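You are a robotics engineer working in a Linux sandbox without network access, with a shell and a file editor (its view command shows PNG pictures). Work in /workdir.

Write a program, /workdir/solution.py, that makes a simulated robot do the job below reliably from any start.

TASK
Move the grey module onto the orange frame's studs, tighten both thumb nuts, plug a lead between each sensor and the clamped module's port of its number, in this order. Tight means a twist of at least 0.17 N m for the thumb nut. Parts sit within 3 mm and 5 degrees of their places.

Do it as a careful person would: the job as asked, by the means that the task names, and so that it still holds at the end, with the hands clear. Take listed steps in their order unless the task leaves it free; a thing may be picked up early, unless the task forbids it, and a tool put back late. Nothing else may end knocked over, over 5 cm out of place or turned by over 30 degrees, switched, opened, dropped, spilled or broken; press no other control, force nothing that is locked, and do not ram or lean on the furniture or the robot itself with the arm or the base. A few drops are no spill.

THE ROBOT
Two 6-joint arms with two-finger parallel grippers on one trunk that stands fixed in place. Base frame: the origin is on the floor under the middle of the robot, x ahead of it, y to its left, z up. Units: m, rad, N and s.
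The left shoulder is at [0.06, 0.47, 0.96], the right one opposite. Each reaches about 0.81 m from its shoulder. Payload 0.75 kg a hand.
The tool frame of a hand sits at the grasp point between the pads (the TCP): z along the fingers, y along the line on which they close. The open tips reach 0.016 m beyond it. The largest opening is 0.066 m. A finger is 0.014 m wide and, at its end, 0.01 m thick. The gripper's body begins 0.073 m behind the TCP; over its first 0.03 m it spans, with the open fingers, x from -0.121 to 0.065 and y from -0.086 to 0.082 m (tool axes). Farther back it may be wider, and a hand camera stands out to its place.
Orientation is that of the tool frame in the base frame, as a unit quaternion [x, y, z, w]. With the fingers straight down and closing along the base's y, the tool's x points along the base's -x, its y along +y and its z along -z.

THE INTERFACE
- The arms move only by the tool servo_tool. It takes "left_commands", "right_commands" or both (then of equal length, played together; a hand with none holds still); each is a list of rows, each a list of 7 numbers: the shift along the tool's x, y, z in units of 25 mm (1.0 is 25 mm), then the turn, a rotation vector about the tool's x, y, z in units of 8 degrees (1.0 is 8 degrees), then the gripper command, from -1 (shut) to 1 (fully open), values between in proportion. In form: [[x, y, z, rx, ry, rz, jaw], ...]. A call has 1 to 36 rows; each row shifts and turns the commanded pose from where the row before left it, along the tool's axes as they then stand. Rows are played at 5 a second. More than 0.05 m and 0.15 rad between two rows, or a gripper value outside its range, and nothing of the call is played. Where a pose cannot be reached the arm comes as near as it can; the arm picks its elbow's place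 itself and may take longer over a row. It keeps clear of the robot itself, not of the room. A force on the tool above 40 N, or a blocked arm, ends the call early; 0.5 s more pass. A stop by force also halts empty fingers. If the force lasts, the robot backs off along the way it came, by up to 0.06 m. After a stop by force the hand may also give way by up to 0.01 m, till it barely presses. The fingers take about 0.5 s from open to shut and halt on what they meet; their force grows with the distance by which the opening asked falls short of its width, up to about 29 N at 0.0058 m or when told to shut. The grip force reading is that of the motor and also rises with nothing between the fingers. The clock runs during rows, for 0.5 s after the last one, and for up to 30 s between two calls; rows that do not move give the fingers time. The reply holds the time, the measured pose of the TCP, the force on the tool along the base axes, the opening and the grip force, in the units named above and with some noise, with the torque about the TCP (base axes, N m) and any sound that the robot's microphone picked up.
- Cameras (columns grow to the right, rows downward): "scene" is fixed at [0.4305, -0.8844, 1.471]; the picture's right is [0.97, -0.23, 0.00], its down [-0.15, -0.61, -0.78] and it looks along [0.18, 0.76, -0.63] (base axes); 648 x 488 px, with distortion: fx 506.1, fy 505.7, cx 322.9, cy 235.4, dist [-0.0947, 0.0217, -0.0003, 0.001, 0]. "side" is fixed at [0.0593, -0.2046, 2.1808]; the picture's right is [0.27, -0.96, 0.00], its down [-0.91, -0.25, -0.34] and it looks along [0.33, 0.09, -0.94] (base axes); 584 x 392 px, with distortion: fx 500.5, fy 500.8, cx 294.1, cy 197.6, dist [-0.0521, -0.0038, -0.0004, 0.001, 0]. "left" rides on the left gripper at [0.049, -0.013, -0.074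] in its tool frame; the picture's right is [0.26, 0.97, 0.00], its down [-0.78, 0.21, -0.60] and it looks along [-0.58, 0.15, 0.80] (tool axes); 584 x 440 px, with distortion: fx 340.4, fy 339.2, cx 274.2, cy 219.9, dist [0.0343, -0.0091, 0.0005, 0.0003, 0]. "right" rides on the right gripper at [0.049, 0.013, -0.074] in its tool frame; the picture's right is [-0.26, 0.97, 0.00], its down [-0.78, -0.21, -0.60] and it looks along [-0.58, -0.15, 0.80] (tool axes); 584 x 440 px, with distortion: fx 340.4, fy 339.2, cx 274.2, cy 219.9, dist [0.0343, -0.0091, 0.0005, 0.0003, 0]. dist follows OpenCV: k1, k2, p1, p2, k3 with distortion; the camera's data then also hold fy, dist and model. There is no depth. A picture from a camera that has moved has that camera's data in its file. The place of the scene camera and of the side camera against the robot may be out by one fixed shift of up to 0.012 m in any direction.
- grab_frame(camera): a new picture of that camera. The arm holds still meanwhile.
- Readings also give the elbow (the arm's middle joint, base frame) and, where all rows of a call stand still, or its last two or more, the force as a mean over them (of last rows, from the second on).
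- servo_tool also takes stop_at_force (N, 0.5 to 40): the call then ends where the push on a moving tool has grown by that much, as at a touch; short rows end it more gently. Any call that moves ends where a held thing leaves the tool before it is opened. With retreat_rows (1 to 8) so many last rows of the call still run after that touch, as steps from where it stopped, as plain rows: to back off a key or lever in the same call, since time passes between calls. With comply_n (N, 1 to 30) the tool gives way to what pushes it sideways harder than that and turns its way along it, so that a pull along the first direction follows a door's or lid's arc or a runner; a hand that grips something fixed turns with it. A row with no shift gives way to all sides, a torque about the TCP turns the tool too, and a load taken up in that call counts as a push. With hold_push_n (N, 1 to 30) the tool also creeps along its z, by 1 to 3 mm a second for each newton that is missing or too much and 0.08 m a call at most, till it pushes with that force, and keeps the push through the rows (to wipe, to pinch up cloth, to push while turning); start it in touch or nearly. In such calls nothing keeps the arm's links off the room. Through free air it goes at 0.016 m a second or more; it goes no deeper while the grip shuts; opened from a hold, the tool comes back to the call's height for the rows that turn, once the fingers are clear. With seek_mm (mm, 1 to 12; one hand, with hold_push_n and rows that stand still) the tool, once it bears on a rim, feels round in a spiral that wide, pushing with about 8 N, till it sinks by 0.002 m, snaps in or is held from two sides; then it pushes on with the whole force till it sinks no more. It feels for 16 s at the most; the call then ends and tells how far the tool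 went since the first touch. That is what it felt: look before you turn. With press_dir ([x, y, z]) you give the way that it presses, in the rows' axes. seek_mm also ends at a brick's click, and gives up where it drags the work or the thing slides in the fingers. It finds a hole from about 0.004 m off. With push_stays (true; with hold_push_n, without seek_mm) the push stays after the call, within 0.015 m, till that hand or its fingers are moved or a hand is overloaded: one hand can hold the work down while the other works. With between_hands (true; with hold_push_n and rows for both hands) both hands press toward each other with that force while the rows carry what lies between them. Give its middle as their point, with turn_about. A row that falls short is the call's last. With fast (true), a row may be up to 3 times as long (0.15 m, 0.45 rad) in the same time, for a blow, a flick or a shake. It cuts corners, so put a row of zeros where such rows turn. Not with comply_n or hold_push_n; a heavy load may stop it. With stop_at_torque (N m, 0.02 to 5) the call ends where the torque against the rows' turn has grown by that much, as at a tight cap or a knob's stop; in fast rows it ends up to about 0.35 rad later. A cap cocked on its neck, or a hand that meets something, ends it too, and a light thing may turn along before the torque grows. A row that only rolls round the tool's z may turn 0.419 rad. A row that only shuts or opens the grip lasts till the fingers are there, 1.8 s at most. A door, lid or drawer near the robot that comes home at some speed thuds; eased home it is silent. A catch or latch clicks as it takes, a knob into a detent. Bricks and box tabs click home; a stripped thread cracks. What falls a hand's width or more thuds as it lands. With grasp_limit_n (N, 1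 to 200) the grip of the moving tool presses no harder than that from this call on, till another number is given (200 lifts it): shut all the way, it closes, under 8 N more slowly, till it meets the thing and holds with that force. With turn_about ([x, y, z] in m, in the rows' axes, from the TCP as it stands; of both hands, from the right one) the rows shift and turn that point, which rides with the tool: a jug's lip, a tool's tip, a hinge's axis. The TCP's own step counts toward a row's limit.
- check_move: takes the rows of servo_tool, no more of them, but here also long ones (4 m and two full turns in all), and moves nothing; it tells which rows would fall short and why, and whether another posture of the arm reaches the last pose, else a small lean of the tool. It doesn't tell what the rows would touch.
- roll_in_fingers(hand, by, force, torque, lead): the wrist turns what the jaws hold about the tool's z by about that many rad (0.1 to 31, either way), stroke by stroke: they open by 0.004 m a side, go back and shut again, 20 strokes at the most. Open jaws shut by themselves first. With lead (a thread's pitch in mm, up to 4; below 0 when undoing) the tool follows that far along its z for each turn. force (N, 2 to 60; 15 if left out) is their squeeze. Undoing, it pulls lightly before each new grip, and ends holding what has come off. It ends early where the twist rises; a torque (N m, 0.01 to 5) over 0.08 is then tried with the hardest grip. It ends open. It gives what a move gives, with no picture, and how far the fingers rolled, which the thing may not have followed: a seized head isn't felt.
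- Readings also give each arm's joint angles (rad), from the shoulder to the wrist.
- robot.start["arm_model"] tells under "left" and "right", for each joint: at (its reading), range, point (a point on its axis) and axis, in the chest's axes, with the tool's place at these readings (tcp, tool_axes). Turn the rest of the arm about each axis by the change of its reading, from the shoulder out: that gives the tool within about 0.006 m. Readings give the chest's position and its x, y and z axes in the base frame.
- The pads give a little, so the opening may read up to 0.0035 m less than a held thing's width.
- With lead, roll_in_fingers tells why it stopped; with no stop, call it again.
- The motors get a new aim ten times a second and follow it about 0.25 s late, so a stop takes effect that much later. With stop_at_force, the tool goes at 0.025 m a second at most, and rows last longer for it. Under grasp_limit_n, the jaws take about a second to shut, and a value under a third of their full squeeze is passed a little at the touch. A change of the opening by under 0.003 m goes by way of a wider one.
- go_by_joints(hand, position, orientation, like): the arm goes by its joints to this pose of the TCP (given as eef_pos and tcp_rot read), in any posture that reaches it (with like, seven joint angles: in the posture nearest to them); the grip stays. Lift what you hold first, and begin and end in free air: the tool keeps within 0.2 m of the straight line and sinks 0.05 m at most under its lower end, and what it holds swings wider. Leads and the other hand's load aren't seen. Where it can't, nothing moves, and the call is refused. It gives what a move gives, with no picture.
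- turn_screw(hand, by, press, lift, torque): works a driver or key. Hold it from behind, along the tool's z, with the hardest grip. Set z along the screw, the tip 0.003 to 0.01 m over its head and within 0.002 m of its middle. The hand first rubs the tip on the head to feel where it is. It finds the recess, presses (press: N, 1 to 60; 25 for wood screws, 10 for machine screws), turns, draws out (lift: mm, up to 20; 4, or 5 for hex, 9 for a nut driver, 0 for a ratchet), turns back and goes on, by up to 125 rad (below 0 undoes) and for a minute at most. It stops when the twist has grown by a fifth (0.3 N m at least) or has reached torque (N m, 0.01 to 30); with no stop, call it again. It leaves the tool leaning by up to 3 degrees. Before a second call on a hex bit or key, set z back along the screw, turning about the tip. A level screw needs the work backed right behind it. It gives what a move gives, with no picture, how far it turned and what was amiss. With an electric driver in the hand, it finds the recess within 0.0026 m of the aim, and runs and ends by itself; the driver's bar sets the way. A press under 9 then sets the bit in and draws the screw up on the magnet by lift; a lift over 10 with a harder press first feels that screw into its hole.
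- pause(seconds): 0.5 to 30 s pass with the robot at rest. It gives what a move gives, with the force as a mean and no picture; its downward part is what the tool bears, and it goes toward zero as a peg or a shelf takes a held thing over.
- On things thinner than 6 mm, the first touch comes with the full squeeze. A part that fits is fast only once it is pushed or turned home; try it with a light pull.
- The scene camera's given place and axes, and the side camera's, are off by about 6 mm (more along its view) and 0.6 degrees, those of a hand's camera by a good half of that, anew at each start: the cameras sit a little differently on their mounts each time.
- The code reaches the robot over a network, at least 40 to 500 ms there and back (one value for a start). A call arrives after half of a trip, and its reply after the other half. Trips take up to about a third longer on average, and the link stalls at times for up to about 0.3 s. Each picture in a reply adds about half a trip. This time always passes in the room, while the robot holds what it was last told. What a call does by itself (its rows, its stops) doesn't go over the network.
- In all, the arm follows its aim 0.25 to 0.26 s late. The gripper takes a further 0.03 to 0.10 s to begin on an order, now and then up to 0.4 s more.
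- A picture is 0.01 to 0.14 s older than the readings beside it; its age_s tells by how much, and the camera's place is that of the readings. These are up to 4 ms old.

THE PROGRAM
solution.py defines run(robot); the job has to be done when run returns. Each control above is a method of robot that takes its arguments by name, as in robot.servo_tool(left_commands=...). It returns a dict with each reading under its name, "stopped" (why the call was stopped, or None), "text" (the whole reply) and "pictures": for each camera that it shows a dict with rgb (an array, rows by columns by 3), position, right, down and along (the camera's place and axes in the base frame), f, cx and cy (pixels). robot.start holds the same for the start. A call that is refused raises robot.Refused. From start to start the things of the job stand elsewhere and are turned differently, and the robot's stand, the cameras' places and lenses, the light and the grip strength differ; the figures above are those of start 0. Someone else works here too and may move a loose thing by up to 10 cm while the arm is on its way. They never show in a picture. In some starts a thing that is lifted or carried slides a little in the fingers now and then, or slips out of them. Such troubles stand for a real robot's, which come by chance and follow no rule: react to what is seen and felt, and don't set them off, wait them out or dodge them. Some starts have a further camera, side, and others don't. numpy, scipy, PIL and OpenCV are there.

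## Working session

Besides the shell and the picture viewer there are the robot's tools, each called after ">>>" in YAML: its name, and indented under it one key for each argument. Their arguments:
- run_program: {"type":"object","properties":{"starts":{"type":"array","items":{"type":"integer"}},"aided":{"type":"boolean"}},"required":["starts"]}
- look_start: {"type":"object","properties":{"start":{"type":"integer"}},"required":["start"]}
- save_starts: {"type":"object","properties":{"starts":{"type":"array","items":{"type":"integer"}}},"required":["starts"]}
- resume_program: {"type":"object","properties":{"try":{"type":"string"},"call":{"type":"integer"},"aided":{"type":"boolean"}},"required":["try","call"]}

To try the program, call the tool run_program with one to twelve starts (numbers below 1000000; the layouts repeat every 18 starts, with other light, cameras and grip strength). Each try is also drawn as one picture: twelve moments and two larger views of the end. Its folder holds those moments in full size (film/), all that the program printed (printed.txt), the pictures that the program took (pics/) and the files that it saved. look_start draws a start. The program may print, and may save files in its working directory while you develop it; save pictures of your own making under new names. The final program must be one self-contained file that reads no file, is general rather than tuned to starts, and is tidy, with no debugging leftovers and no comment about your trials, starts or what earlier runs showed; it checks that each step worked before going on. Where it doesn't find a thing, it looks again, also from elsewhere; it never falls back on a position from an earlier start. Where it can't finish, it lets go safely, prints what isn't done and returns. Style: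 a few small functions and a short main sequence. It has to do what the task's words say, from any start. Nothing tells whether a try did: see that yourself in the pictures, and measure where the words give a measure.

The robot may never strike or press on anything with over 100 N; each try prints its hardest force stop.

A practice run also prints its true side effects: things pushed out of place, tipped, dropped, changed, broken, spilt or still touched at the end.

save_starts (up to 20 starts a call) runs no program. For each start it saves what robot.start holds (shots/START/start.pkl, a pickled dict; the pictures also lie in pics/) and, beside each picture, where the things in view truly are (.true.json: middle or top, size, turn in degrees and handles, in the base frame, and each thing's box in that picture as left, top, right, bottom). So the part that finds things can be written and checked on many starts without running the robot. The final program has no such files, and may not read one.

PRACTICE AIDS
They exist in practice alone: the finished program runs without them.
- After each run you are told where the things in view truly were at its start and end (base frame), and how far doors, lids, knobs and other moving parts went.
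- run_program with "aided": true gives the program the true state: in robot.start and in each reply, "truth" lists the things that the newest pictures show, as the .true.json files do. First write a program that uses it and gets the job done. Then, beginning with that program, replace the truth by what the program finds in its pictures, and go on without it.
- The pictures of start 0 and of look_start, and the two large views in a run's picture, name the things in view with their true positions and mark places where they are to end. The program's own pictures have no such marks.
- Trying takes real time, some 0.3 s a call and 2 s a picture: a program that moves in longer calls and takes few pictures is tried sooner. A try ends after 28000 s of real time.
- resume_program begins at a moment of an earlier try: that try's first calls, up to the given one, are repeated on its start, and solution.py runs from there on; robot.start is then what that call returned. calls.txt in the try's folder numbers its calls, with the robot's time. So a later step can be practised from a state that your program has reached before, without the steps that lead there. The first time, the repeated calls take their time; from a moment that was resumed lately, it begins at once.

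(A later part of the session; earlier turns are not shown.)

>>> run_program:
  starts: [36,37,38,40,41,42,43,44,45,46,49,50]
  aided: false

```text
start 36: the program ran to its end; ended at 2942 s after 1200 calls; force stops 0; side effects: none; picture: runs/035_start36/film.png
truly, at the start (base frame, m): small electronic module middle [0.513, 0.278, 0.763], turned -82.0 degrees; thumb nut middle [0.64, 0.387, 0.75], turned -145.0 degrees; thumb nut middle [0.655, 0.264, 0.75], turned -114.0 degrees; sensor lead middle [0.403, -0.426, 0.743]; lead plug middle [0.379, -0.334, 0.747], turned 178.0 degrees; lead plug middle [0.419, -0.333, 0.747], turned -179.0 degrees; sensor lead middle [0.482, -0.385, 0.743]; lead plug middle [0.478, -0.29, 0.747], turned 166.0 degrees; lead plug middle [0.517, -0.297, 0.747], turned 169.0 degrees; sensor lead middle [0.57, -0.436, 0.743]; lead plug middle [0.561, -0.341, 0.747], turned 169.0 degrees; lead plug middle [0.601, -0.346, 0.747], turned 172.0 degrees; sensor lead middle [0.672, -0.354, 0.743]; lead plug middle [0.663, -0.26, 0.747], turned 169.0 degrees; lead plug middle [0.703, -0.265, 0.747], turned 172.0 degrees
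truly, at the end (base frame, m): small electronic module middle [0.59, -0.051, 0.805], turned -90.0 degrees; thumb nut middle [0.601, -0.158, 0.797], turned -119.0 degrees; thumb nut middle [0.601, 0.058, 0.797], turned -82.0 degrees; sensor lead middle [0.568, 0.019, 0.867]; lead plug middle [0.598, -0.003, 0.845], turned -142.0 degrees; lead plug middle [0.494, 0.064, 0.835], turned 165.0 degrees; sensor lead middle [0.571, -0.049, 0.865]; lead plug middle [0.494, -0.088, 0.835], turned 27.0 degrees; lead plug middle [0.598, -0.035, 0.845], turned -4.0 degrees; sensor lead middle [0.573, -0.049, 0.867]; lead plug middle [0.493, -0.013, 0.835], turned 41.0 degrees; lead plug middle [0.598, -0.066, 0.845], turned 26.0 degrees; sensor lead middle [0.577, -0.139, 0.865]; lead plug middle [0.494, -0.164, 0.835], turned 15.0 degrees; lead plug middle [0.598, -0.099, 0.845], turned 10.0 degrees
At 338 s, in fit_nut: a part slipped out of the left hand.
At 433 s, in fit_nut: the nut is no longer where it was.
At 519 s, in fit_nut: the nut is no longer where it was.
The module is clamped and all four leads are plugged in.

start 37: the program ran to its end; ended at 3188 s after 1297 calls; force stops 1, the hardest at 40 N; side effects: none; picture: runs/035_start37/film.png
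truly, at the start (base frame, m): small electronic module middle [0.503, 0.264, 0.763], turned -92.0 degrees; thumb nut middle [0.692, 0.204, 0.75], turned -56.0 degrees; thumb nut middle [0.65, 0.25, 0.75], turned 91.0 degrees; sensor lead middle [0.451, -0.339, 0.743]; lead plug middle [0.403, -0.257, 0.747], turned 19.0 degrees; lead plug middle [0.441, -0.244, 0.747], turned 20.0 degrees; sensor lead middle [0.512, -0.384, 0.743]; lead plug middle [0.485, -0.293, 0.747], turned 6.0 degrees; lead plug middle [0.525, -0.29, 0.747], turned -177.0 degrees; sensor lead middle [0.676, -0.261, 0.743]; lead plug middle [0.669, -0.177, 0.747], turned -171.0 degrees; lead plug middle [0.709, -0.17, 0.747], turned 10.0 degrees; sensor lead middle [0.677, -0.425, 0.743]; lead plug middle [0.676, -0.331, 0.747], turned 168.0 degrees; lead plug middle [0.715, -0.338, 0.747], turned 167.0 degrees
truly, at the end (base frame, m): small electronic module middle [0.59, -0.05, 0.805], turned -90.0 degrees; thumb nut middle [0.601, -0.158, 0.797], turned -33.0 degrees; thumb nut middle [0.601, 0.058, 0.797], turned 33.0 degrees; sensor lead middle [0.572, 0.02, 0.867]; lead plug middle [0.494, 0.064, 0.835], turned 37.0 degrees; lead plug middle [0.598, -0.002, 0.845], turned 0.0 degrees; sensor lead middle [0.571, -0.048, 0.858]; lead plug middle [0.492, -0.088, 0.835], turned 12.0 degrees; lead plug middle [0.599, -0.034, 0.845], turned 18.0 degrees; sensor lead middle [0.562, -0.125, 0.874]; lead plug middle [0.598, -0.098, 0.845], turned -169.0 degrees; lead plug middle [0.494, -0.164, 0.835], turned 48.0 degrees; sensor lead middle [0.56, -0.054, 0.881]; lead plug middle [0.494, -0.012, 0.835], turned 154.0 degrees; lead plug middle [0.598, -0.066, 0.845], turned 59.0 degrees
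At 2062 s, in fit_lead: the right hand missed the plug.
A plug is missing from the socket at [ 0.496 -0.161  0.817]
The module is clamped and all four leads are plugged in.

start 38: the program ran to its end; ended at 2326 s after 949 calls; force stops 0; side effects: none; picture: runs/035_start38/film.png
truly, at the start (base frame, m): small electronic module middle [0.446, 0.366, 0.763], turned -69.0 degrees; thumb nut middle [0.596, 0.462, 0.75], turned -61.0 degrees; thumb nut middle [0.646, 0.224, 0.75], turned -57.0 degrees; sensor lead middle [0.327, -0.242, 0.743]; lead plug middle [0.34, -0.148, 0.747], turned -19.0 degrees; lead plug middle [0.377, -0.162, 0.747], turned 157.0 degrees; sensor lead middle [0.453, -0.307, 0.743]; lead plug middle [0.431, -0.214, 0.747], turned 177.0 degrees; lead plug middle [0.471, -0.213, 0.747], turned 180.0 degrees; sensor lead middle [0.541, -0.315, 0.743]; lead plug middle [0.53, -0.22, 0.747], turned 170.0 degrees; lead plug middle [0.57, -0.224, 0.747], turned 173.0 degrees; sensor lead middle [0.627, -0.285, 0.743]; lead plug middle [0.607, -0.192, 0.747], turned 178.0 degrees; lead plug middle [0.647, -0.192, 0.747], turned 179.0 degrees
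truly, at the end (base frame, m): small electronic module middle [0.541, 0.049, 0.805], turned -90.0 degrees; thumb nut middle [0.551, -0.058, 0.797], turned -37.0 degrees; thumb nut middle [0.551, 0.158, 0.797], turned -81.0 degrees; sensor lead middle [0.523, 0.121, 0.868]; lead plug middle [0.444, 0.164, 0.835], turned 47.0 degrees; lead plug middle [0.549, 0.098, 0.845], turned 13.0 degrees; sensor lead middle [0.522, 0.052, 0.864]; lead plug middle [0.444, 0.012, 0.835], turned 47.0 degrees; lead plug middle [0.549, 0.066, 0.845], turned 25.0 degrees; sensor lead middle [0.519, 0.054, 0.874]; lead plug middle [0.444, 0.088, 0.835], turned -23.0 degrees; lead plug middle [0.549, 0.034, 0.845], turned -46.0 degrees; sensor lead middle [0.521, -0.018, 0.862]; lead plug middle [0.445, -0.064, 0.835], turned 44.0 degrees; lead plug middle [0.549, 0.002, 0.845], turned -17.0 degrees
The module is clamped and all four leads are plugged in.

start 40: the program ran to its end; ended at 2417 s after 1045 calls; force stops 0; side effects: none; picture: runs/035_start40/film.png
truly, at the start (base frame, m): small electronic module middle [0.314, 0.247, 0.763], turned -90.0 degrees; thumb nut middle [0.444, 0.385, 0.75], turned -88.0 degrees; thumb nut middle [0.54, 0.29, 0.75], turned -38.0 degrees; sensor lead middle [0.287, -0.362, 0.748]; lead plug middle [0.303, -0.273, 0.749], turned -22.0 degrees; lead plug middle [0.333, -0.285, 0.747], turned -37.0 degrees; sensor lead middle [0.42, -0.387, 0.743]; lead plug middle [0.396, -0.298, 0.747], turned 3.0 degrees; lead plug middle [0.437, -0.291, 0.747], turned 3.0 degrees; sensor lead middle [0.5, -0.366, 0.743]; lead plug middle [0.471, -0.275, 0.747], turned -178.0 degrees; lead plug middle [0.51, -0.271, 0.747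], turned -175.0 degrees; sensor lead middle [0.574, -0.28, 0.743]; lead plug middle [0.61, -0.192, 0.747], turned 142.0 degrees; lead plug middle [0.643, -0.214, 0.747], turned 145.0 degrees; leaflet middle [0.784, 0.156, 0.873], turned -82.0 degrees
truly, at the end (base frame, m): small electronic module middle [0.49, 0.001, 0.805], turned -90.0 degrees; thumb nut middle [0.501, 0.108, 0.797], turned 30.0 degrees; thumb nut middle [0.501, -0.108, 0.797], turned -62.0 degrees; sensor lead middle [0.474, 0.001, 0.868]; lead plug middle [0.498, -0.014, 0.845], turned -146.0 degrees; lead plug middle [0.395, 0.038, 0.835], turned -172.0 degrees; sensor lead middle [0.464, 0.068, 0.872]; lead plug middle [0.498, 0.049, 0.845], turned -161.0 degrees; lead plug middle [0.394, 0.114, 0.835], turned 135.0 degrees; sensor lead middle [0.479, -0.016, 0.867]; lead plug middle [0.395, -0.038, 0.835], turned 14.0 degrees; lead plug middle [0.498, 0.017, 0.845], turned -8.0 degrees; sensor lead middle [0.478, -0.084, 0.867]; lead plug middle [0.394, -0.114, 0.835], turned -3.0 degrees; lead plug middle [0.498, -0.047, 0.845], turned 8.0 degrees
At 1146 s, in fit_lead: the plug is no longer where it was.
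The module is clamped and all four leads are plugged in.

start 41: the program ran to its end; ended at 2046 s after 853 calls; force stops 0; side effects: none; picture: runs/035_start41/film.png
truly, at the start (base frame, m): small electronic module middle [0.343, 0.288, 0.763], turned -74.0 degrees; thumb nut middle [0.572, 0.215, 0.75], turned -80.0 degrees; thumb nut middle [0.447, 0.29, 0.75], turned -2.0 degrees; sensor lead middle [0.278, -0.387, 0.743]; lead plug middle [0.259, -0.294, 0.747], turned 176.0 degrees; lead plug middle [0.299, -0.294, 0.747], turned 178.0 degrees; sensor lead middle [0.356, -0.376, 0.743]; lead plug middle [0.347, -0.281, 0.747], turned 169.0 degrees; lead plug middle [0.387, -0.286, 0.747], turned 172.0 degrees; sensor lead middle [0.446, -0.394, 0.745]; lead plug middle [0.428, -0.3, 0.747], turned -2.0 degrees; lead plug middle [0.468, -0.304, 0.748], turned -53.0 degrees; sensor lead middle [0.499, -0.379, 0.747]; lead plug middle [0.512, -0.287, 0.747], turned -21.0 degrees; lead plug middle [0.548, -0.296, 0.747], turned -20.0 degrees
truly, at the end (base frame, m): small electronic module middle [0.439, -0.049, 0.805], turned -90.0 degrees; thumb nut middle [0.451, -0.158, 0.797], turned 18.0 degrees; thumb nut middle [0.451, 0.058, 0.797], turned 108.0 degrees; sensor lead middle [0.422, 0.021, 0.868]; lead plug middle [0.344, 0.064, 0.835], turned 48.0 degrees; lead plug middle [0.448, -0.001, 0.845], turned 19.0 degrees; sensor lead middle [0.431, -0.069, 0.866]; lead plug middle [0.345, -0.088, 0.835], turned 7.0 degrees; lead plug middle [0.448, -0.033, 0.845], turned -44.0 degrees; sensor lead middle [0.426, -0.051, 0.87]; lead plug middle [0.345, -0.012, 0.835], turned 6.0 degrees; lead plug middle [0.448, -0.066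, 0.845], turned -34.0 degrees; sensor lead middle [0.42, -0.119, 0.865]; lead plug middle [0.448, -0.097, 0.845], turned -142.0 degrees; lead plug middle [0.345, -0.164, 0.835], turned -160.0 degrees
The module is clamped and all four leads are plugged in.

start 42: the program ran to its end; ended at 2372 s after 953 calls; force stops 0; side effects: none; picture: runs/035_start42/film.png
truly, at the start (base frame, m): small electronic module middle [0.457, 0.217, 0.763], turned -71.0 degrees; thumb nut middle [0.616, 0.271, 0.75], turned 82.0 degrees; thumb nut middle [0.608, 0.127, 0.75], turned 19.0 degrees; sensor lead middle [0.366, -0.454, 0.743]; lead plug middle [0.339, -0.363, 0.747], turned -180.0 degrees; lead plug middle [0.379, -0.36, 0.747], turned -177.0 degrees; sensor lead middle [0.433, -0.475, 0.743]; lead plug middle [0.424, -0.38, 0.747], turned 169.0 degrees; lead plug middle [0.464, -0.385, 0.747], turned 172.0 degrees; sensor lead middle [0.539, -0.456, 0.743]; lead plug middle [0.505, -0.368, 0.747], turned -175.0 degrees; lead plug middle [0.544, -0.362, 0.747], turned -172.0 degrees; sensor lead middle [0.642, -0.391, 0.743]; lead plug middle [0.589, -0.311, 0.747], turned -163.0 degrees; lead plug middle [0.627, -0.297, 0.747], turned -160.0 degrees
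truly, at the end (base frame, m): small electronic module middle [0.54, -0.1, 0.805], turned -90.0 degrees; thumb nut middle [0.551, 0.008, 0.797], turned 20.0 degrees; thumb nut middle [0.551, -0.208, 0.797], turned 24.0 degrees; sensor lead middle [0.521, -0.031, 0.868]; lead plug middle [0.444, 0.014, 0.835], turned 20.0 degrees; lead plug middle [0.548, -0.052, 0.845], turned 0.0 degrees; sensor lead middle [0.517, -0.105, 0.867]; lead plug middle [0.548, -0.084, 0.845], turned -130.0 degrees; lead plug middle [0.444, -0.138, 0.835], turned 84.0 degrees; sensor lead middle [0.525, -0.099, 0.869]; lead plug middle [0.444, -0.062, 0.835], turned 23.0 degrees; lead plug middle [0.548, -0.116, 0.845], turned 9.0 degrees; sensor lead middle [0.529, -0.19, 0.868]; lead plug middle [0.444, -0.214, 0.835], turned 6.0 degrees; lead plug middle [0.548, -0.148, 0.845], turned 13.0 degrees
The module is clamped and all four leads are plugged in.

start 43: the program ran to its end; ended at 2273 s after 953 calls; force stops 0; side effects: none; picture: runs/035_start43/film.png
truly, at the start (base frame, m): small electronic module middle [0.385, 0.332, 0.763], turned -116.0 degrees; thumb nut middle [0.59, 0.319, 0.75], turned -73.0 degrees; thumb nut middle [0.556, 0.231, 0.75], turned -107.0 degrees; sensor lead middle [0.312, -0.293, 0.743]; lead plug middle [0.28, -0.204, 0.747], turned -176.0 degrees; lead plug middle [0.319, -0.199, 0.747], turned -173.0 degrees; sensor lead middle [0.405, -0.315, 0.743]; lead plug middle [0.384, -0.222, 0.747], turned 176.0 degrees; lead plug middle [0.424, -0.222, 0.747], turned 179.0 degrees; sensor lead middle [0.604, -0.22, 0.743]; lead plug middle [0.587, -0.127, 0.747], turned 174.0 degrees; lead plug middle [0.627, -0.128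, 0.747], turned 177.0 degrees; sensor lead middle [0.727, -0.247, 0.743]; lead plug middle [0.672, -0.17, 0.747], turned -161.0 degrees; lead plug middle [0.709, -0.154, 0.747], turned -158.0 degrees
truly, at the end (base frame, m): small electronic module middle [0.49, 0.0, 0.805], turned -90.0 degrees; thumb nut middle [0.501, -0.108, 0.797], turned -91.0 degrees; thumb nut middle [0.501, 0.108, 0.797], turned 148.0 degrees; sensor lead middle [0.471, 0.07, 0.865]; lead plug middle [0.395, 0.114, 0.835], turned 23.0 degrees; lead plug middle [0.498, 0.049, 0.845], turned 11.0 degrees; sensor lead middle [0.476, -0.007, 0.865]; lead plug middle [0.394, -0.038, 0.835], turned 13.0 degrees; lead plug middle [0.498, 0.017, 0.845], turned 46.0 degrees; sensor lead middle [0.47, 0.0, 0.871]; lead plug middle [0.498, -0.016, 0.845], turned -148.0 degrees; lead plug middle [0.395, 0.038, 0.835], turned 129.0 degrees; sensor lead middle [0.463, -0.063, 0.864]; lead plug middle [0.498, -0.047, 0.845], turned -55.0 degrees; lead plug middle [0.395, -0.114, 0.835], turned -53.0 degrees
At 1844 s, in fit_lead: the right hand missed the plug.
The module is clamped and all four leads are plugged in.

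start 44: the program ran to its end; ended at 2447 s after 1015 calls; force stops 0; side effects: none; picture: runs/035_start44/film.png
truly, at the start (base frame, m): small electronic module middle [0.369, 0.228, 0.763], turned -71.0 degrees; thumb nut middle [0.538, 0.146, 0.75], turned -104.0 degrees; thumb nut middle [0.495, 0.216, 0.75], turned 108.0 degrees; sensor lead middle [0.331, -0.326, 0.743]; lead plug middle [0.288, -0.241, 0.747], turned -169.0 degrees; lead plug middle [0.327, -0.231, 0.747], turned -166.0 degrees; sensor lead middle [0.425, -0.465, 0.743]; lead plug middle [0.401, -0.373, 0.747], turned 178.0 degrees; lead plug middle [0.441, -0.372, 0.747], turned -179.0 degrees; sensor lead middle [0.506, -0.432, 0.743]; lead plug middle [0.479, -0.341, 0.747], turned -180.0 degrees; lead plug middle [0.519, -0.338, 0.747], turned -177.0 degrees; sensor lead middle [0.586, -0.441, 0.743]; lead plug middle [0.56, -0.35, 0.747], turned 179.0 degrees; lead plug middle [0.6, -0.348, 0.747], turned -178.0 degrees; wiring chart middle [0.738, -0.32, 0.873], turned -92.0 degrees
truly, at the end (base frame, m): small electronic module middle [0.49, -0.101, 0.805], turned -90.0 degrees; thumb nut middle [0.501, -0.208, 0.797], turned -92.0 degrees; thumb nut middle [0.501, 0.008, 0.797], turned 32.0 degrees; sensor lead middle [0.469, -0.165, 0.865]; lead plug middle [0.394, -0.214, 0.835], turned 39.0 degrees; lead plug middle [0.498, -0.147, 0.845], turned 58.0 degrees; sensor lead middle [0.474, -0.028, 0.869]; lead plug middle [0.394, 0.014, 0.835], turned 54.0 degrees; lead plug middle [0.499, -0.052, 0.845], turned 38.0 degrees; sensor lead middle [0.474, -0.096, 0.865]; lead plug middle [0.395, -0.138, 0.835], turned 34.0 degrees; lead plug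 middle [0.498, -0.084, 0.845], turned 18.0 degrees; sensor lead middle [0.477, -0.096, 0.869]; lead plug middle [0.395, -0.062, 0.835], turned 37.0 degrees; lead plug middle [0.498, -0.115, 0.845], turned 39.0 degrees
At 185 s, in mount_module: the module is no longer where it was.
The module is clamped and all four leads are plugged in.

start 45: the program ran to its end; ended at 2806 s after 1072 calls; force stops 0; side effects: none; picture: runs/035_start45/film.png
truly, at the start (base frame, m): small electronic module middle [0.463, 0.308, 0.763], turned -88.0 degrees; thumb nut middle [0.529, 0.237, 0.75], turned -65.0 degrees; thumb nut middle [0.64, 0.264, 0.75], turned 108.0 degrees; sensor lead middle [0.434, -0.359, 0.743]; lead plug middle [0.406, -0.268, 0.747], turned -179.0 degrees; lead plug middle [0.446, -0.264, 0.747], turned -176.0 degrees; sensor lead middle [0.491, -0.326, 0.743]; lead plug middle [0.484, -0.231, 0.747], turned 168.0 degrees; lead plug middle [0.524, -0.237, 0.747], turned 171.0 degrees; sensor lead middle [0.569, -0.333, 0.743]; lead plug middle [0.562, -0.238, 0.747], turned 168.0 degrees; lead plug middle [0.602, -0.244, 0.747], turned 171.0 degrees; sensor lead middle [0.663, -0.322, 0.743]; lead plug middle [0.661, -0.227, 0.747], turned 165.0 degrees; lead plug middle [0.7, -0.235, 0.747], turned 168.0 degrees
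truly, at the end (base frame, m): small electronic module middle [0.589, 0.0, 0.805], turned -90.0 degrees; thumb nut middle [0.601, 0.108, 0.797], turned -106.0 degrees; thumb nut middle [0.601, -0.108, 0.797], turned 123.0 degrees; sensor lead middle [0.57, 0.069, 0.868]; lead plug middle [0.494, 0.114, 0.835], turned -9.0 degrees; lead plug middle [0.597, 0.049, 0.845], turned 37.0 degrees; sensor lead middle [0.58, -0.005, 0.857]; lead plug middle [0.493, -0.038, 0.835], turned 33.0 degrees; lead plug middle [0.598, 0.017, 0.845], turned -44.0 degrees; sensor lead middle [0.58, 0.02, 0.89]; lead plug middle [0.598, -0.015, 0.846], turned -162.0 degrees; lead plug middle [0.494, 0.038, 0.835], turned -49.0 degrees; sensor lead middle [0.566, -0.07, 0.859]; lead plug middle [0.493, -0.114, 0.835], turned -91.0 degrees; lead plug middle [0.598, -0.046, 0.845], turned 87.0 degrees
At 951 s, in fit_nut: the nut is no longer where it was.
The module is clamped and all four leads are plugged in.

start 46: the program ran to its end; ended at 2517 s after 998 calls; force stops 0; side effects: none; picture: runs/035_start46/film.png
truly, at the start (base frame, m): small electronic module middle [0.379, 0.298, 0.763], turned -107.0 degrees; thumb nut middle [0.603, 0.24, 0.75], turned 53.0 degrees; thumb nut middle [0.499, 0.225, 0.75], turned 74.0 degrees; sensor lead middle [0.326, -0.344, 0.743]; lead plug middle [0.292, -0.256, 0.747], turned 10.0 degrees; lead plug middle [0.331, -0.249, 0.747], turned 10.0 degrees; sensor lead middle [0.385, -0.373, 0.743]; lead plug middle [0.369, -0.279, 0.747], turned 177.0 degrees; lead plug middle [0.409, -0.282, 0.747], turned 176.0 degrees; sensor lead middle [0.454, -0.329, 0.743]; lead plug middle [0.447, -0.235, 0.747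], turned 166.0 degrees; lead plug middle [0.487, -0.241, 0.747], turned 170.0 degrees; sensor lead middle [0.609, -0.297, 0.743]; lead plug middle [0.561, -0.214, 0.747], turned -166.0 degrees; lead plug middle [0.599, -0.202, 0.747], turned -163.0 degrees; wiring chart middle [0.751, -0.276, 0.873], turned -85.0 degrees
truly, at the end (base frame, m): small electronic module middle [0.49, 0.0, 0.805], turned -90.0 degrees; thumb nut middle [0.501, -0.108, 0.797], turned 46.0 degrees; thumb nut middle [0.501, 0.108, 0.797], turned 85.0 degrees; sensor lead middle [0.471, 0.069, 0.865]; lead plug middle [0.394, 0.114, 0.835], turned 20.0 degrees; lead plug middle [0.498, 0.048, 0.845], turned 11.0 degrees; sensor lead middle [0.48, -0.015, 0.866]; lead plug middle [0.395, -0.038, 0.835], turned 32.0 degrees; lead plug middle [0.498, 0.016, 0.845], turned 18.0 degrees; sensor lead middle [0.475, 0.001, 0.867]; lead plug middle [0.395, 0.038, 0.835], turned 11.0 degrees; lead plug middle [0.498, -0.015, 0.845], turned 3.0 degrees; sensor lead middle [0.478, -0.081, 0.866]; lead plug middle [0.394, -0.114, 0.835], turned 12.0 degrees; lead plug middle [0.498, -0.047, 0.845], turned 9.0 degrees
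The module is clamped and all four leads are plugged in.

start 49: the program ran to its end; ended at 2855 s after 1073 calls; force stops 0; side effects: none; picture: runs/035_start49/film.png
truly, at the start (base frame, m): small electronic module middle [0.478, 0.313, 0.763], turned 90.0 degrees; thumb nut middle [0.695, 0.303, 0.75], turned -142.0 degrees; thumb nut middle [0.614, 0.201, 0.75], turned -9.0 degrees; sensor lead middle [0.438, -0.277, 0.743]; lead plug middle [0.397, -0.191, 0.747], turned -171.0 degrees; lead plug middle [0.436, -0.182, 0.747], turned -168.0 degrees; sensor lead middle [0.519, -0.354, 0.743]; lead plug middle [0.487, -0.265, 0.747], turned -177.0 degrees; lead plug middle [0.527, -0.26, 0.747], turned -174.0 degrees; sensor lead middle [0.606, -0.335, 0.743]; lead plug middle [0.576, -0.245, 0.747], turned -178.0 degrees; lead plug middle [0.616, -0.241, 0.747], turned -175.0 degrees; sensor lead middle [0.673, -0.3, 0.743]; lead plug middle [0.669, -0.205, 0.747], turned 166.0 degrees; lead plug middle [0.709, -0.212, 0.747], turned 169.0 degrees
truly, at the end (base frame, m): small electronic module middle [0.59, 0.0, 0.805], turned -90.0 degrees; thumb nut middle [0.601, -0.108, 0.797], turned -94.0 degrees; thumb nut middle [0.601, 0.108, 0.797], turned -8.0 degrees; sensor lead middle [0.572, 0.072, 0.865]; lead plug middle [0.494, 0.114, 0.835], turned 74.0 degrees; lead plug middle [0.599, 0.048, 0.845], turned -17.0 degrees; sensor lead middle [0.581, -0.02, 0.857]; lead plug middle [0.493, -0.038, 0.835], turned -35.0 degrees; lead plug middle [0.599, 0.015, 0.845], turned -73.0 degrees; sensor lead middle [0.572, 0.002, 0.871]; lead plug middle [0.494, 0.037, 0.835], turned 36.0 degrees; lead plug middle [0.599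, -0.016, 0.845], turned 5.0 degrees; sensor lead middle [0.57, -0.067, 0.855]; lead plug middle [0.599, -0.048, 0.845], turned 177.0 degrees; lead plug middle [0.492, -0.114, 0.836], turned 139.0 degrees
At 2408 s, in fit_lead: the right hand missed the plug.
The module is clamped and all four leads are plugged in.

start 50: the program ran to its end; ended at 2138 s after 878 calls; force stops 0; side effects: none; picture: runs/035_start50/film.png
truly, at the start (base frame, m): small electronic module middle [0.358, 0.268, 0.763], turned -73.0 degrees; thumb nut middle [0.552, 0.16, 0.75], turned -48.0 degrees; thumb nut middle [0.481, 0.3, 0.75], turned 167.0 degrees; sensor lead middle [0.295, -0.308, 0.743]; lead plug middle [0.287, -0.214, 0.747], turned 168.0 degrees; lead plug middle [0.327, -0.219, 0.747], turned 171.0 degrees; sensor lead middle [0.42, -0.392, 0.743]; lead plug middle [0.391, -0.301, 0.747], turned -178.0 degrees; lead plug middle [0.431, -0.298, 0.747], turned -176.0 degrees; sensor lead middle [0.533, -0.406, 0.743]; lead plug middle [0.479, -0.328, 0.747], turned -162.0 degrees; lead plug middle [0.516, -0.313, 0.747], turned -159.0 degrees; sensor lead middle [0.593, -0.318, 0.743]; lead plug middle [0.57, -0.226, 0.747], turned 178.0 degrees; lead plug middle [0.61, -0.224, 0.747], turned -179.0 degrees; wiring chart middle [0.79, -0.315, 0.873], turned -72.0 degrees
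truly, at the end (base frame, m): small electronic module middle [0.49, -0.05, 0.805], turned -90.0 degrees; thumb nut middle [0.501, -0.158, 0.797], turned -43.0 degrees; thumb nut middle [0.501, 0.058, 0.797], turned 71.0 degrees; sensor lead middle [0.471, 0.021, 0.868]; lead plug middle [0.393, 0.064, 0.835], turned 42.0 degrees; lead plug middle [0.498, -0.002, 0.845], turned -16.0 degrees; sensor lead middle [0.473, -0.047, 0.865]; lead plug middle [0.395, -0.088, 0.835], turned 19.0 degrees; lead plug middle [0.498, -0.034, 0.845], turned -7.0 degrees; sensor lead middle [0.477, -0.047, 0.871]; lead plug middle [0.395, -0.012, 0.835], turned 31.0 degrees; lead plug middle [0.499, -0.066, 0.845], turned 8.0 degrees; sensor lead middle [0.479, -0.131, 0.866]; lead plug middle [0.394, -0.164, 0.835], turned 31.0 degrees; lead plug middle [0.498, -0.097, 0.845], turned -5.0 degrees
The module is clamped and all four leads are plugged in.
```

```bash
cd /workdir; cmp solution.py runs/035_start36/solution.py && echo same; ls runs/035_start36 runs/035_start36/film; head -c 1500 runs/035_start36/calls.txt; echo; sed -n 150,288p src/64_nuts.py
```

```text
same
runs/035_start36:
calls.txt
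film
film.png
pics
printed.txt
solution.py

runs/035_start36/film:
00_0s.png
01_67s.png
02_168s.png
03_264s.png
04_420s.png
05_647s.png
06_995s.png
07_1232s.png
08_1543s.png
09_1908s.png
10_2472s.png
11_2942s.png
1 6.8 s servo_tool
2 11.8 s servo_tool
3 11.9 s grab_frame
4 15.9 s servo_tool
5 15.9 s grab_frame
6 19.7 s servo_tool
7 19.8 s grab_frame
8 23.8 s servo_tool
9 23.9 s grab_frame
10 27.6 s servo_tool
11 35.6 s servo_tool
12 35.7 s grab_frame
13 39.3 s servo_tool
14 39.4 s grab_frame
15 48.3 s servo_tool
16 50.1 s servo_tool
17 50.1 s grab_frame
18 59.3 s servo_tool
19 67.1 s servo_tool
20 67.9 s servo_tool
21 68.0 s grab_frame
22 77.0 s servo_tool
23 77.1 s grab_frame
24 81.3 s servo_tool
25 81.4 s grab_frame
26 89.6 s servo_tool
27 95.3 s servo_tool
28 95.4 s grab_frame
29 99.0 s servo_tool
30 99.1 s grab_frame
31 108.1 s servo_tool
32 109.1 s servo_tool
33 109.2 s grab_frame
34 118.7 s servo_tool
35 125.9 s servo_tool
36 126.0 s grab_frame
37 135.4 s servo_tool
38 137.6 s servo_tool
39 137.7 s grab_frame
40 144.8 s servo_tool
41 144.8 s grab_frame
42 151.3 s servo_tool
43 157.8 s servo_tool
44 157.9 s grab_frame
45 163.6 s servo_tool
46 163.6 s grab_frame
47 167.5 s servo_tool
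48 172.6 s servo_tool
49 173.4 s servo_tool
50 173.4 s grab_frame
51 175.8 s servo_tool
52 177.3 s servo_tool
53 179.9 s servo_tool
54 187.8 s servo_tool
55 191.2 s servo_tool
56 198.5 s servo_tool
57 198.6 s grab_frame
58 198.7 s grab_frame
59 200.4 s servo_tool
60 201.8 s servo_tool
61 202.8 s servo_tool
62 203.6 s servo_tool
63 204.4 s servo_tool
64 205.2 s servo_tool
65 206.0 s servo_tool
66 207.0 s servo_tool
67 209.0 s servo_tool
68 216.2 s servo_tool
69 220.7 s servo_tool
70 220.8 s grab_frame

            rests.append(pose(R, spot + rest_height(R) * Z - NUT_HEAD * R[:, 2]))
            costs.append(cost + {0: 0, 180: 10}.get(tilt, 4))
    onward = np.min([arm.descent_costs([nut_hold(rest, 0, *lean) for rest in rests], NUT_OPENING)
                     for arm in job.arms for lean in ((35, 180), (55, 0))], 0)
    rests = np.array(rests)
    return rests, costs + np.minimum(onward, 5) * (rests[:, 2, 2] < .5)


def nut_moves(arm, nut, rests, needs):
    """The ways (cost, arm, where to take it, where to let go) in which an arm can set a nut down anew."""
    leans = np.array(list(itertools.product(range(0, 360, 15), (0, 10, 20, 30, 35, 40, 50, 55, 60), (0, 180))))
    holds = np.array([nut_hold(nut, *lean) for lean in leans])
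    skews = np.abs(holds[:, :3, 1] @ nut[:3, 2])
    costs = arm.descent_costs(holds, NUT_OPENING) + .6 * (leans[:, 1] * DEG) ** 2 + 2 * skews + 10 * (skews > .3)
    for T, cost in zip(holds[costs < costs.min() + 4], costs[costs < costs.min() + 4]):
        held = inv(T) @ nut
        ends = rests @ inv(pose(axes_along(held[:3, 2] * [1, 0, 1] + 1e-6 * X, Y), head(held)) @ pose(p=-NUT_HEAD * Z))
        tilts = np.arccos(np.clip(-ends[:, 2, 2], -1, 1))
        ends, total = ends[tilts < 1.06], (cost + needs + .6 * tilts ** 2)[tilts < 1.06]
        total += arm.descent_costs(ends, NUT_OPENING) + .1 * np.abs(arm.joints_for(ends) - arm.joints_for(T)).sum(1)
        if total.min(initial=np.inf) < np.inf:
            yield total.min(), arm, T, ends[total.argmin()]


def move_nut(job, taker):
    """Sets the first of the loose nuts down anew: a step toward standing upright within the taker's reach."""
    nuts = job.nuts
    place_nuts(job, nuts[1:])
    rests = nut_rests(job, taker, nuts[0])
    moves = [move for arm in job.arms for move in nut_moves(arm, nuts[0], *rests)]
    place_nuts(job, nuts)
    if not moves:
        place_nuts(job, nuts[::-1])
        raise Trouble('no hand gets at the nut')
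    cost, arm, start, end = min(moves, key=lambda move: move[0])
    say('move nut', arm.hand, round(cost, 2), 'tilts', [round(between(T[:3, 2], -Z) / DEG * np.sign(1e-9 - T[2, 0])) for T in (start, end)], end[:3, 3] * 1000)  #DEV
    pick_nut(job, arm, start)
    put_down(arm, end, NUT_OPENING)


def fetch_nut(job, arm, tilts):
    """Takes a nut upright into a hand."""
    for _ in range(6):
        locate_nut(job, arm)
        if (T := nut_approach(job, arm, tilts)) is not None:
            pick_nut(job, arm, T)
            return held_nut(arm, shifted(arm.pose, -(arm.pose @ inv(arm.hold))[:3, 3]))
        move_nut(job, arm)
    raise Trouble('no nut comes to stand where the %s hand can take it' % arm.hand)


def swing(arm, grip, foot, to, push=None, **options):
    """Turns the hand round a nut to an azimuth; gives the angle turned clockwise, and why it was stopped."""
    ahead = heading(foot - arm.shoulder)
    start, to = ahead + wrap(np.array([azimuth_of(arm.pose), to]) - ahead)
    stops = [arm.joints_for(shifted(facing(grip, a), foot)) for a in np.linspace(start, to, 2 + int(abs(to - start) / .13))]
    reply = arm.follow(stops[1:], 1.6, None if push is None else (inv(grip)[:3, 3], -push * Z, 0 * Z), **options)
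    if push is not None: say('   swing', round((start - ahead - wrap(azimuth_of(arm.pose) - ahead)) / DEG), (apply(arm.pose, inv(grip)[:3, 3]) - foot) * 1000, reply[arm.hand + '_wrist_torque'][2], arm.width, nut_truth(foot))  #DEV
    return start - ahead - wrap(azimuth_of(arm.pose) - ahead), reply['stopped']


def nut_height(view, foot):
    """How high a nut stands on its stud, or None if there is none."""
    fit = nut_in(view, pose(p=foot + THREAD / 2 * Z), spread([.0015, .0015, .003], .01))
    off = fit.T[:3, 3] - foot
    say('   on stud', off * 1000, int(fit.support), round(fit.share, 2), nut_truth(foot))  #DEV
    return off[2] if nut_merit(view, fit.T, *brass_near(view, head(fit.T))) > .25 and norm(off[:2]) < .004 else None


def start_nut(job, arm, tilts):
    """Sets a loose nut on this arm's stud and gives it its first turn."""
    foot, grips = stud_foot(job, arm), [fetch_nut(job, arm, tilts)]
    run = stroke(arm, foot, between(grips[0][:3, 2], -Z))
    if len(run) < 4:
        raise Trouble('the nut sits askew in the %s hand' % arm.hand)

    def measure():
        swing(arm, grips[-1], foot + .02 * Z, run[0])
        grips.append(facing(held_nut(arm, grips[-1]), run[0]))
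        return shifted(grips[-1], foot + THREAD / 2 * Z), inv(grips[-1])[:3, 3]

    def attempt(goal, point):
        if bear_down(arm, goal, point, (0, 2, 4)) > .006:
            return False
        job.turned[arm.hand] = swing(arm, grips[-1], apply(arm.pose, point), run[:19][-1], push=4)[0]
        return is_fast(arm, point)

    arm.move(shifted(facing(grips[0], run[0]), foot + .035 * Z), .6)
    feel_in(arm, measure, .007, attempt)
    let_go(arm, NUT_OPENING, .03)


def regrip_nut(arm, foot, grip, height):
    """Swings the open hand to a grip round the nut on a stud, and shuts it; gives the nut's height."""
    arm.grip(NUT_OPENING)
    swing(arm, grip, foot + height * Z, azimuth_of(grip))
    seen = nut_height(look(arm), foot)
    if seen is None:
        raise Trouble('no nut stands on the %s stud' % arm.hand)
    height = np.clip((height + seen) / 2, 0, THREAD)
    if arm.settle(shifted(grip, foot + height * Z), inv(grip)[:3, 3], 2.5 * MM) > 6 * MM:
        raise Trouble('the %s hand does not get round the nut' % arm.hand)
    arm.grip(0., grasp_limit_n=200)
    return height


def tighten_nut(job, arm, tilt):
    """Turns a nut down stroke by stroke till the twist stops it, then on till the hardest grip slips."""
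    foot = stud_foot(job, arm)
    run, height, tight = stroke(arm, foot, tilt), THREAD, False
    grip = nut_grip(run[0], tilt)
    arm.grip(NUT_OPENING)
    arm.move(shifted(grip, foot + .03 * Z))
    arm.slide(shifted(grip, foot + height * Z))
    while True:
        height = regrip_nut(arm, foot, grip, height)
        if tight:
            swing(arm, grip, foot + height * Z, run[0] - 40 * DEG, push=0)
            arm.grip(NUT_OPENING); nut_height(look(arm), foot)  #DEV
            return let_go(arm, NUT_OPENING)
        to_go = THREAD / PITCH * 2 * np.pi - job.turned[arm.hand]
        if to_go < -6 * np.pi:
            raise Trouble('the %s nut does not get tight' % arm.hand)
        end = max(run[-1], run[0] - max(to_go + .5, 1.))
        turned, stopped = swing(arm, grip, foot + height * Z, end, 4 * (job.turned[arm.hand] == 0), stop_at_torque=TWIST)
        job.turned[arm.hand] += max(turned, .2)
        tight = 'torque' in str(stopped) and height < THREAD / 2 + MM


def fit_nut(job, arm):
    foot = stud_foot(job, arm)
    lengths = {tilt: len(stroke(arm, foot, tilt)) for tilt in NUT_TILTS}
    tilts = sorted((tilt for tilt in NUT_TILTS if lengths[tilt] > 6), key=lengths.get, reverse=True)
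    if not tilts:
        raise Trouble('the %s stud is out of reach' % arm.hand)
    if not job.setbacks or nut_height(overview(job, arm, foot, .17, 0), foot) is None:
        start_nut(job, arm, tilts)
    tighten_nut(job, arm, tilts[0])
    job.room.put(('stud', arm.hand), pose(p=foot), *NUT_BOX)
```

View /workdir/runs/035_start37/film.png

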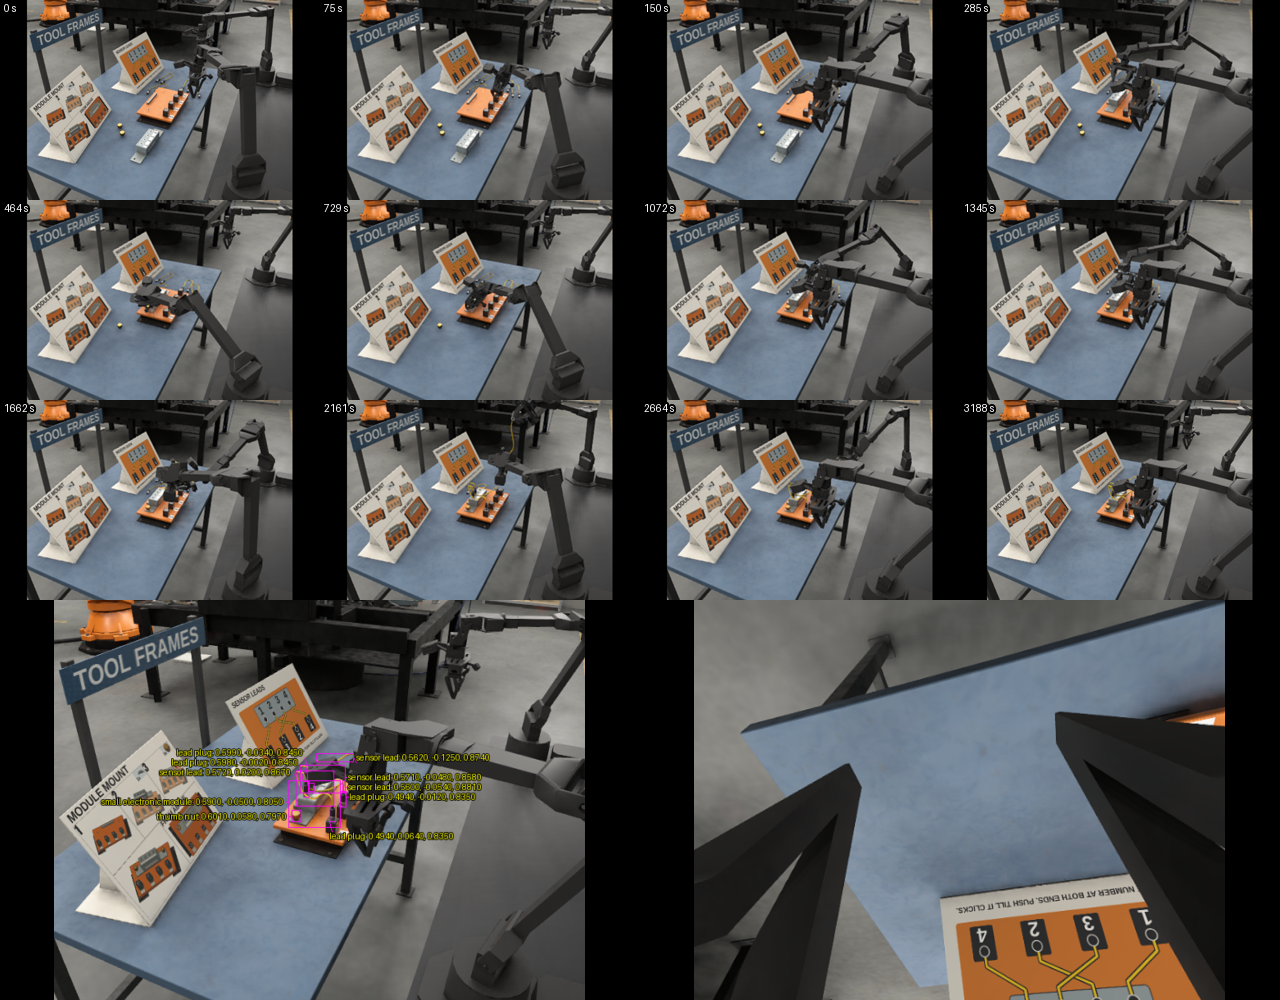

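```bash
cd /workdir && cat > t57.py <<'E'
import cv2, glob, os, numpy as np
S=[36,37,38,40,41,42,43,44,45,46,49,50]
for part in (0,1):
    ims=[]
    for s in S[6*part:6*part+6]:
        L=sorted(glob.glob('runs/035_start%d/pics/*.png'%s),key=lambda f:int(os.path.basename(f).split('_')[0]))
        f=L[-1]; im=cv2.imread(f); im=cv2.resize(im,(584,440))
        cv2.putText(im,'%d %s'%(s,os.path.basename(f)),(5,20),0,.6,(0,255,255),2); ims.append(im)
    cv2.imwrite('v/end035_%d.png'%part,np.vstack([np.hstack(ims[:3]),np.hstack(ims[3:])]))
E
python3 t57.py; grep -n "TWIST" src/*.py; grep -h -A3 "swing" runs/033_start*/say.txt 2>/dev/null | head -5; ls runs | grep -E "^03[23]"
```

```text
src/64_nuts.py:5:NUT_BALLS, NUT_OPENING, THREAD, PITCH, TWIST = np.array([[0, 0, .013, .012]]), .04, .006, .001, .17
src/64_nuts.py:274:        turned, stopped = swing(arm, grip, foot + height * Z, end, 4 * (job.turned[arm.hand] == 0), stop_at_torque=TWIST)
[146 434s]    swing 70 [ 0.28 -0.24 -0.44] 0.11 0.0232 [(0.803, 148.0, 0)]
[149 442s]    on stud [0.66 0.25 7.13] 71 0.92 [(0.803, 148.0, 0)]
[152 456s]    swing 70 [ 0.04 -0.08  0.02] 0.13 0.0234 [(0.803, 78.0, 0)]
[155 464s]    on stud [ 0.38 -0.19  6.75] 71 0.92 [(0.803, 78.0, 0)]
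[158 475s]    swing 71 [-0.19  0.98 -1.53] 0.08 0.0234 [(0.802, 6.0, 0)]
032_start0
032_start1
032_start11
032_start12
032_start13
032_start16
032_start3
032_start4
032_start5
032_start7
032_start8
032_start9
033_start0
033_start10
033_start12
033_start13
033_start14
033_start15
033_start17
033_start2
033_start5
033_start6
033_start7
033_start8
```

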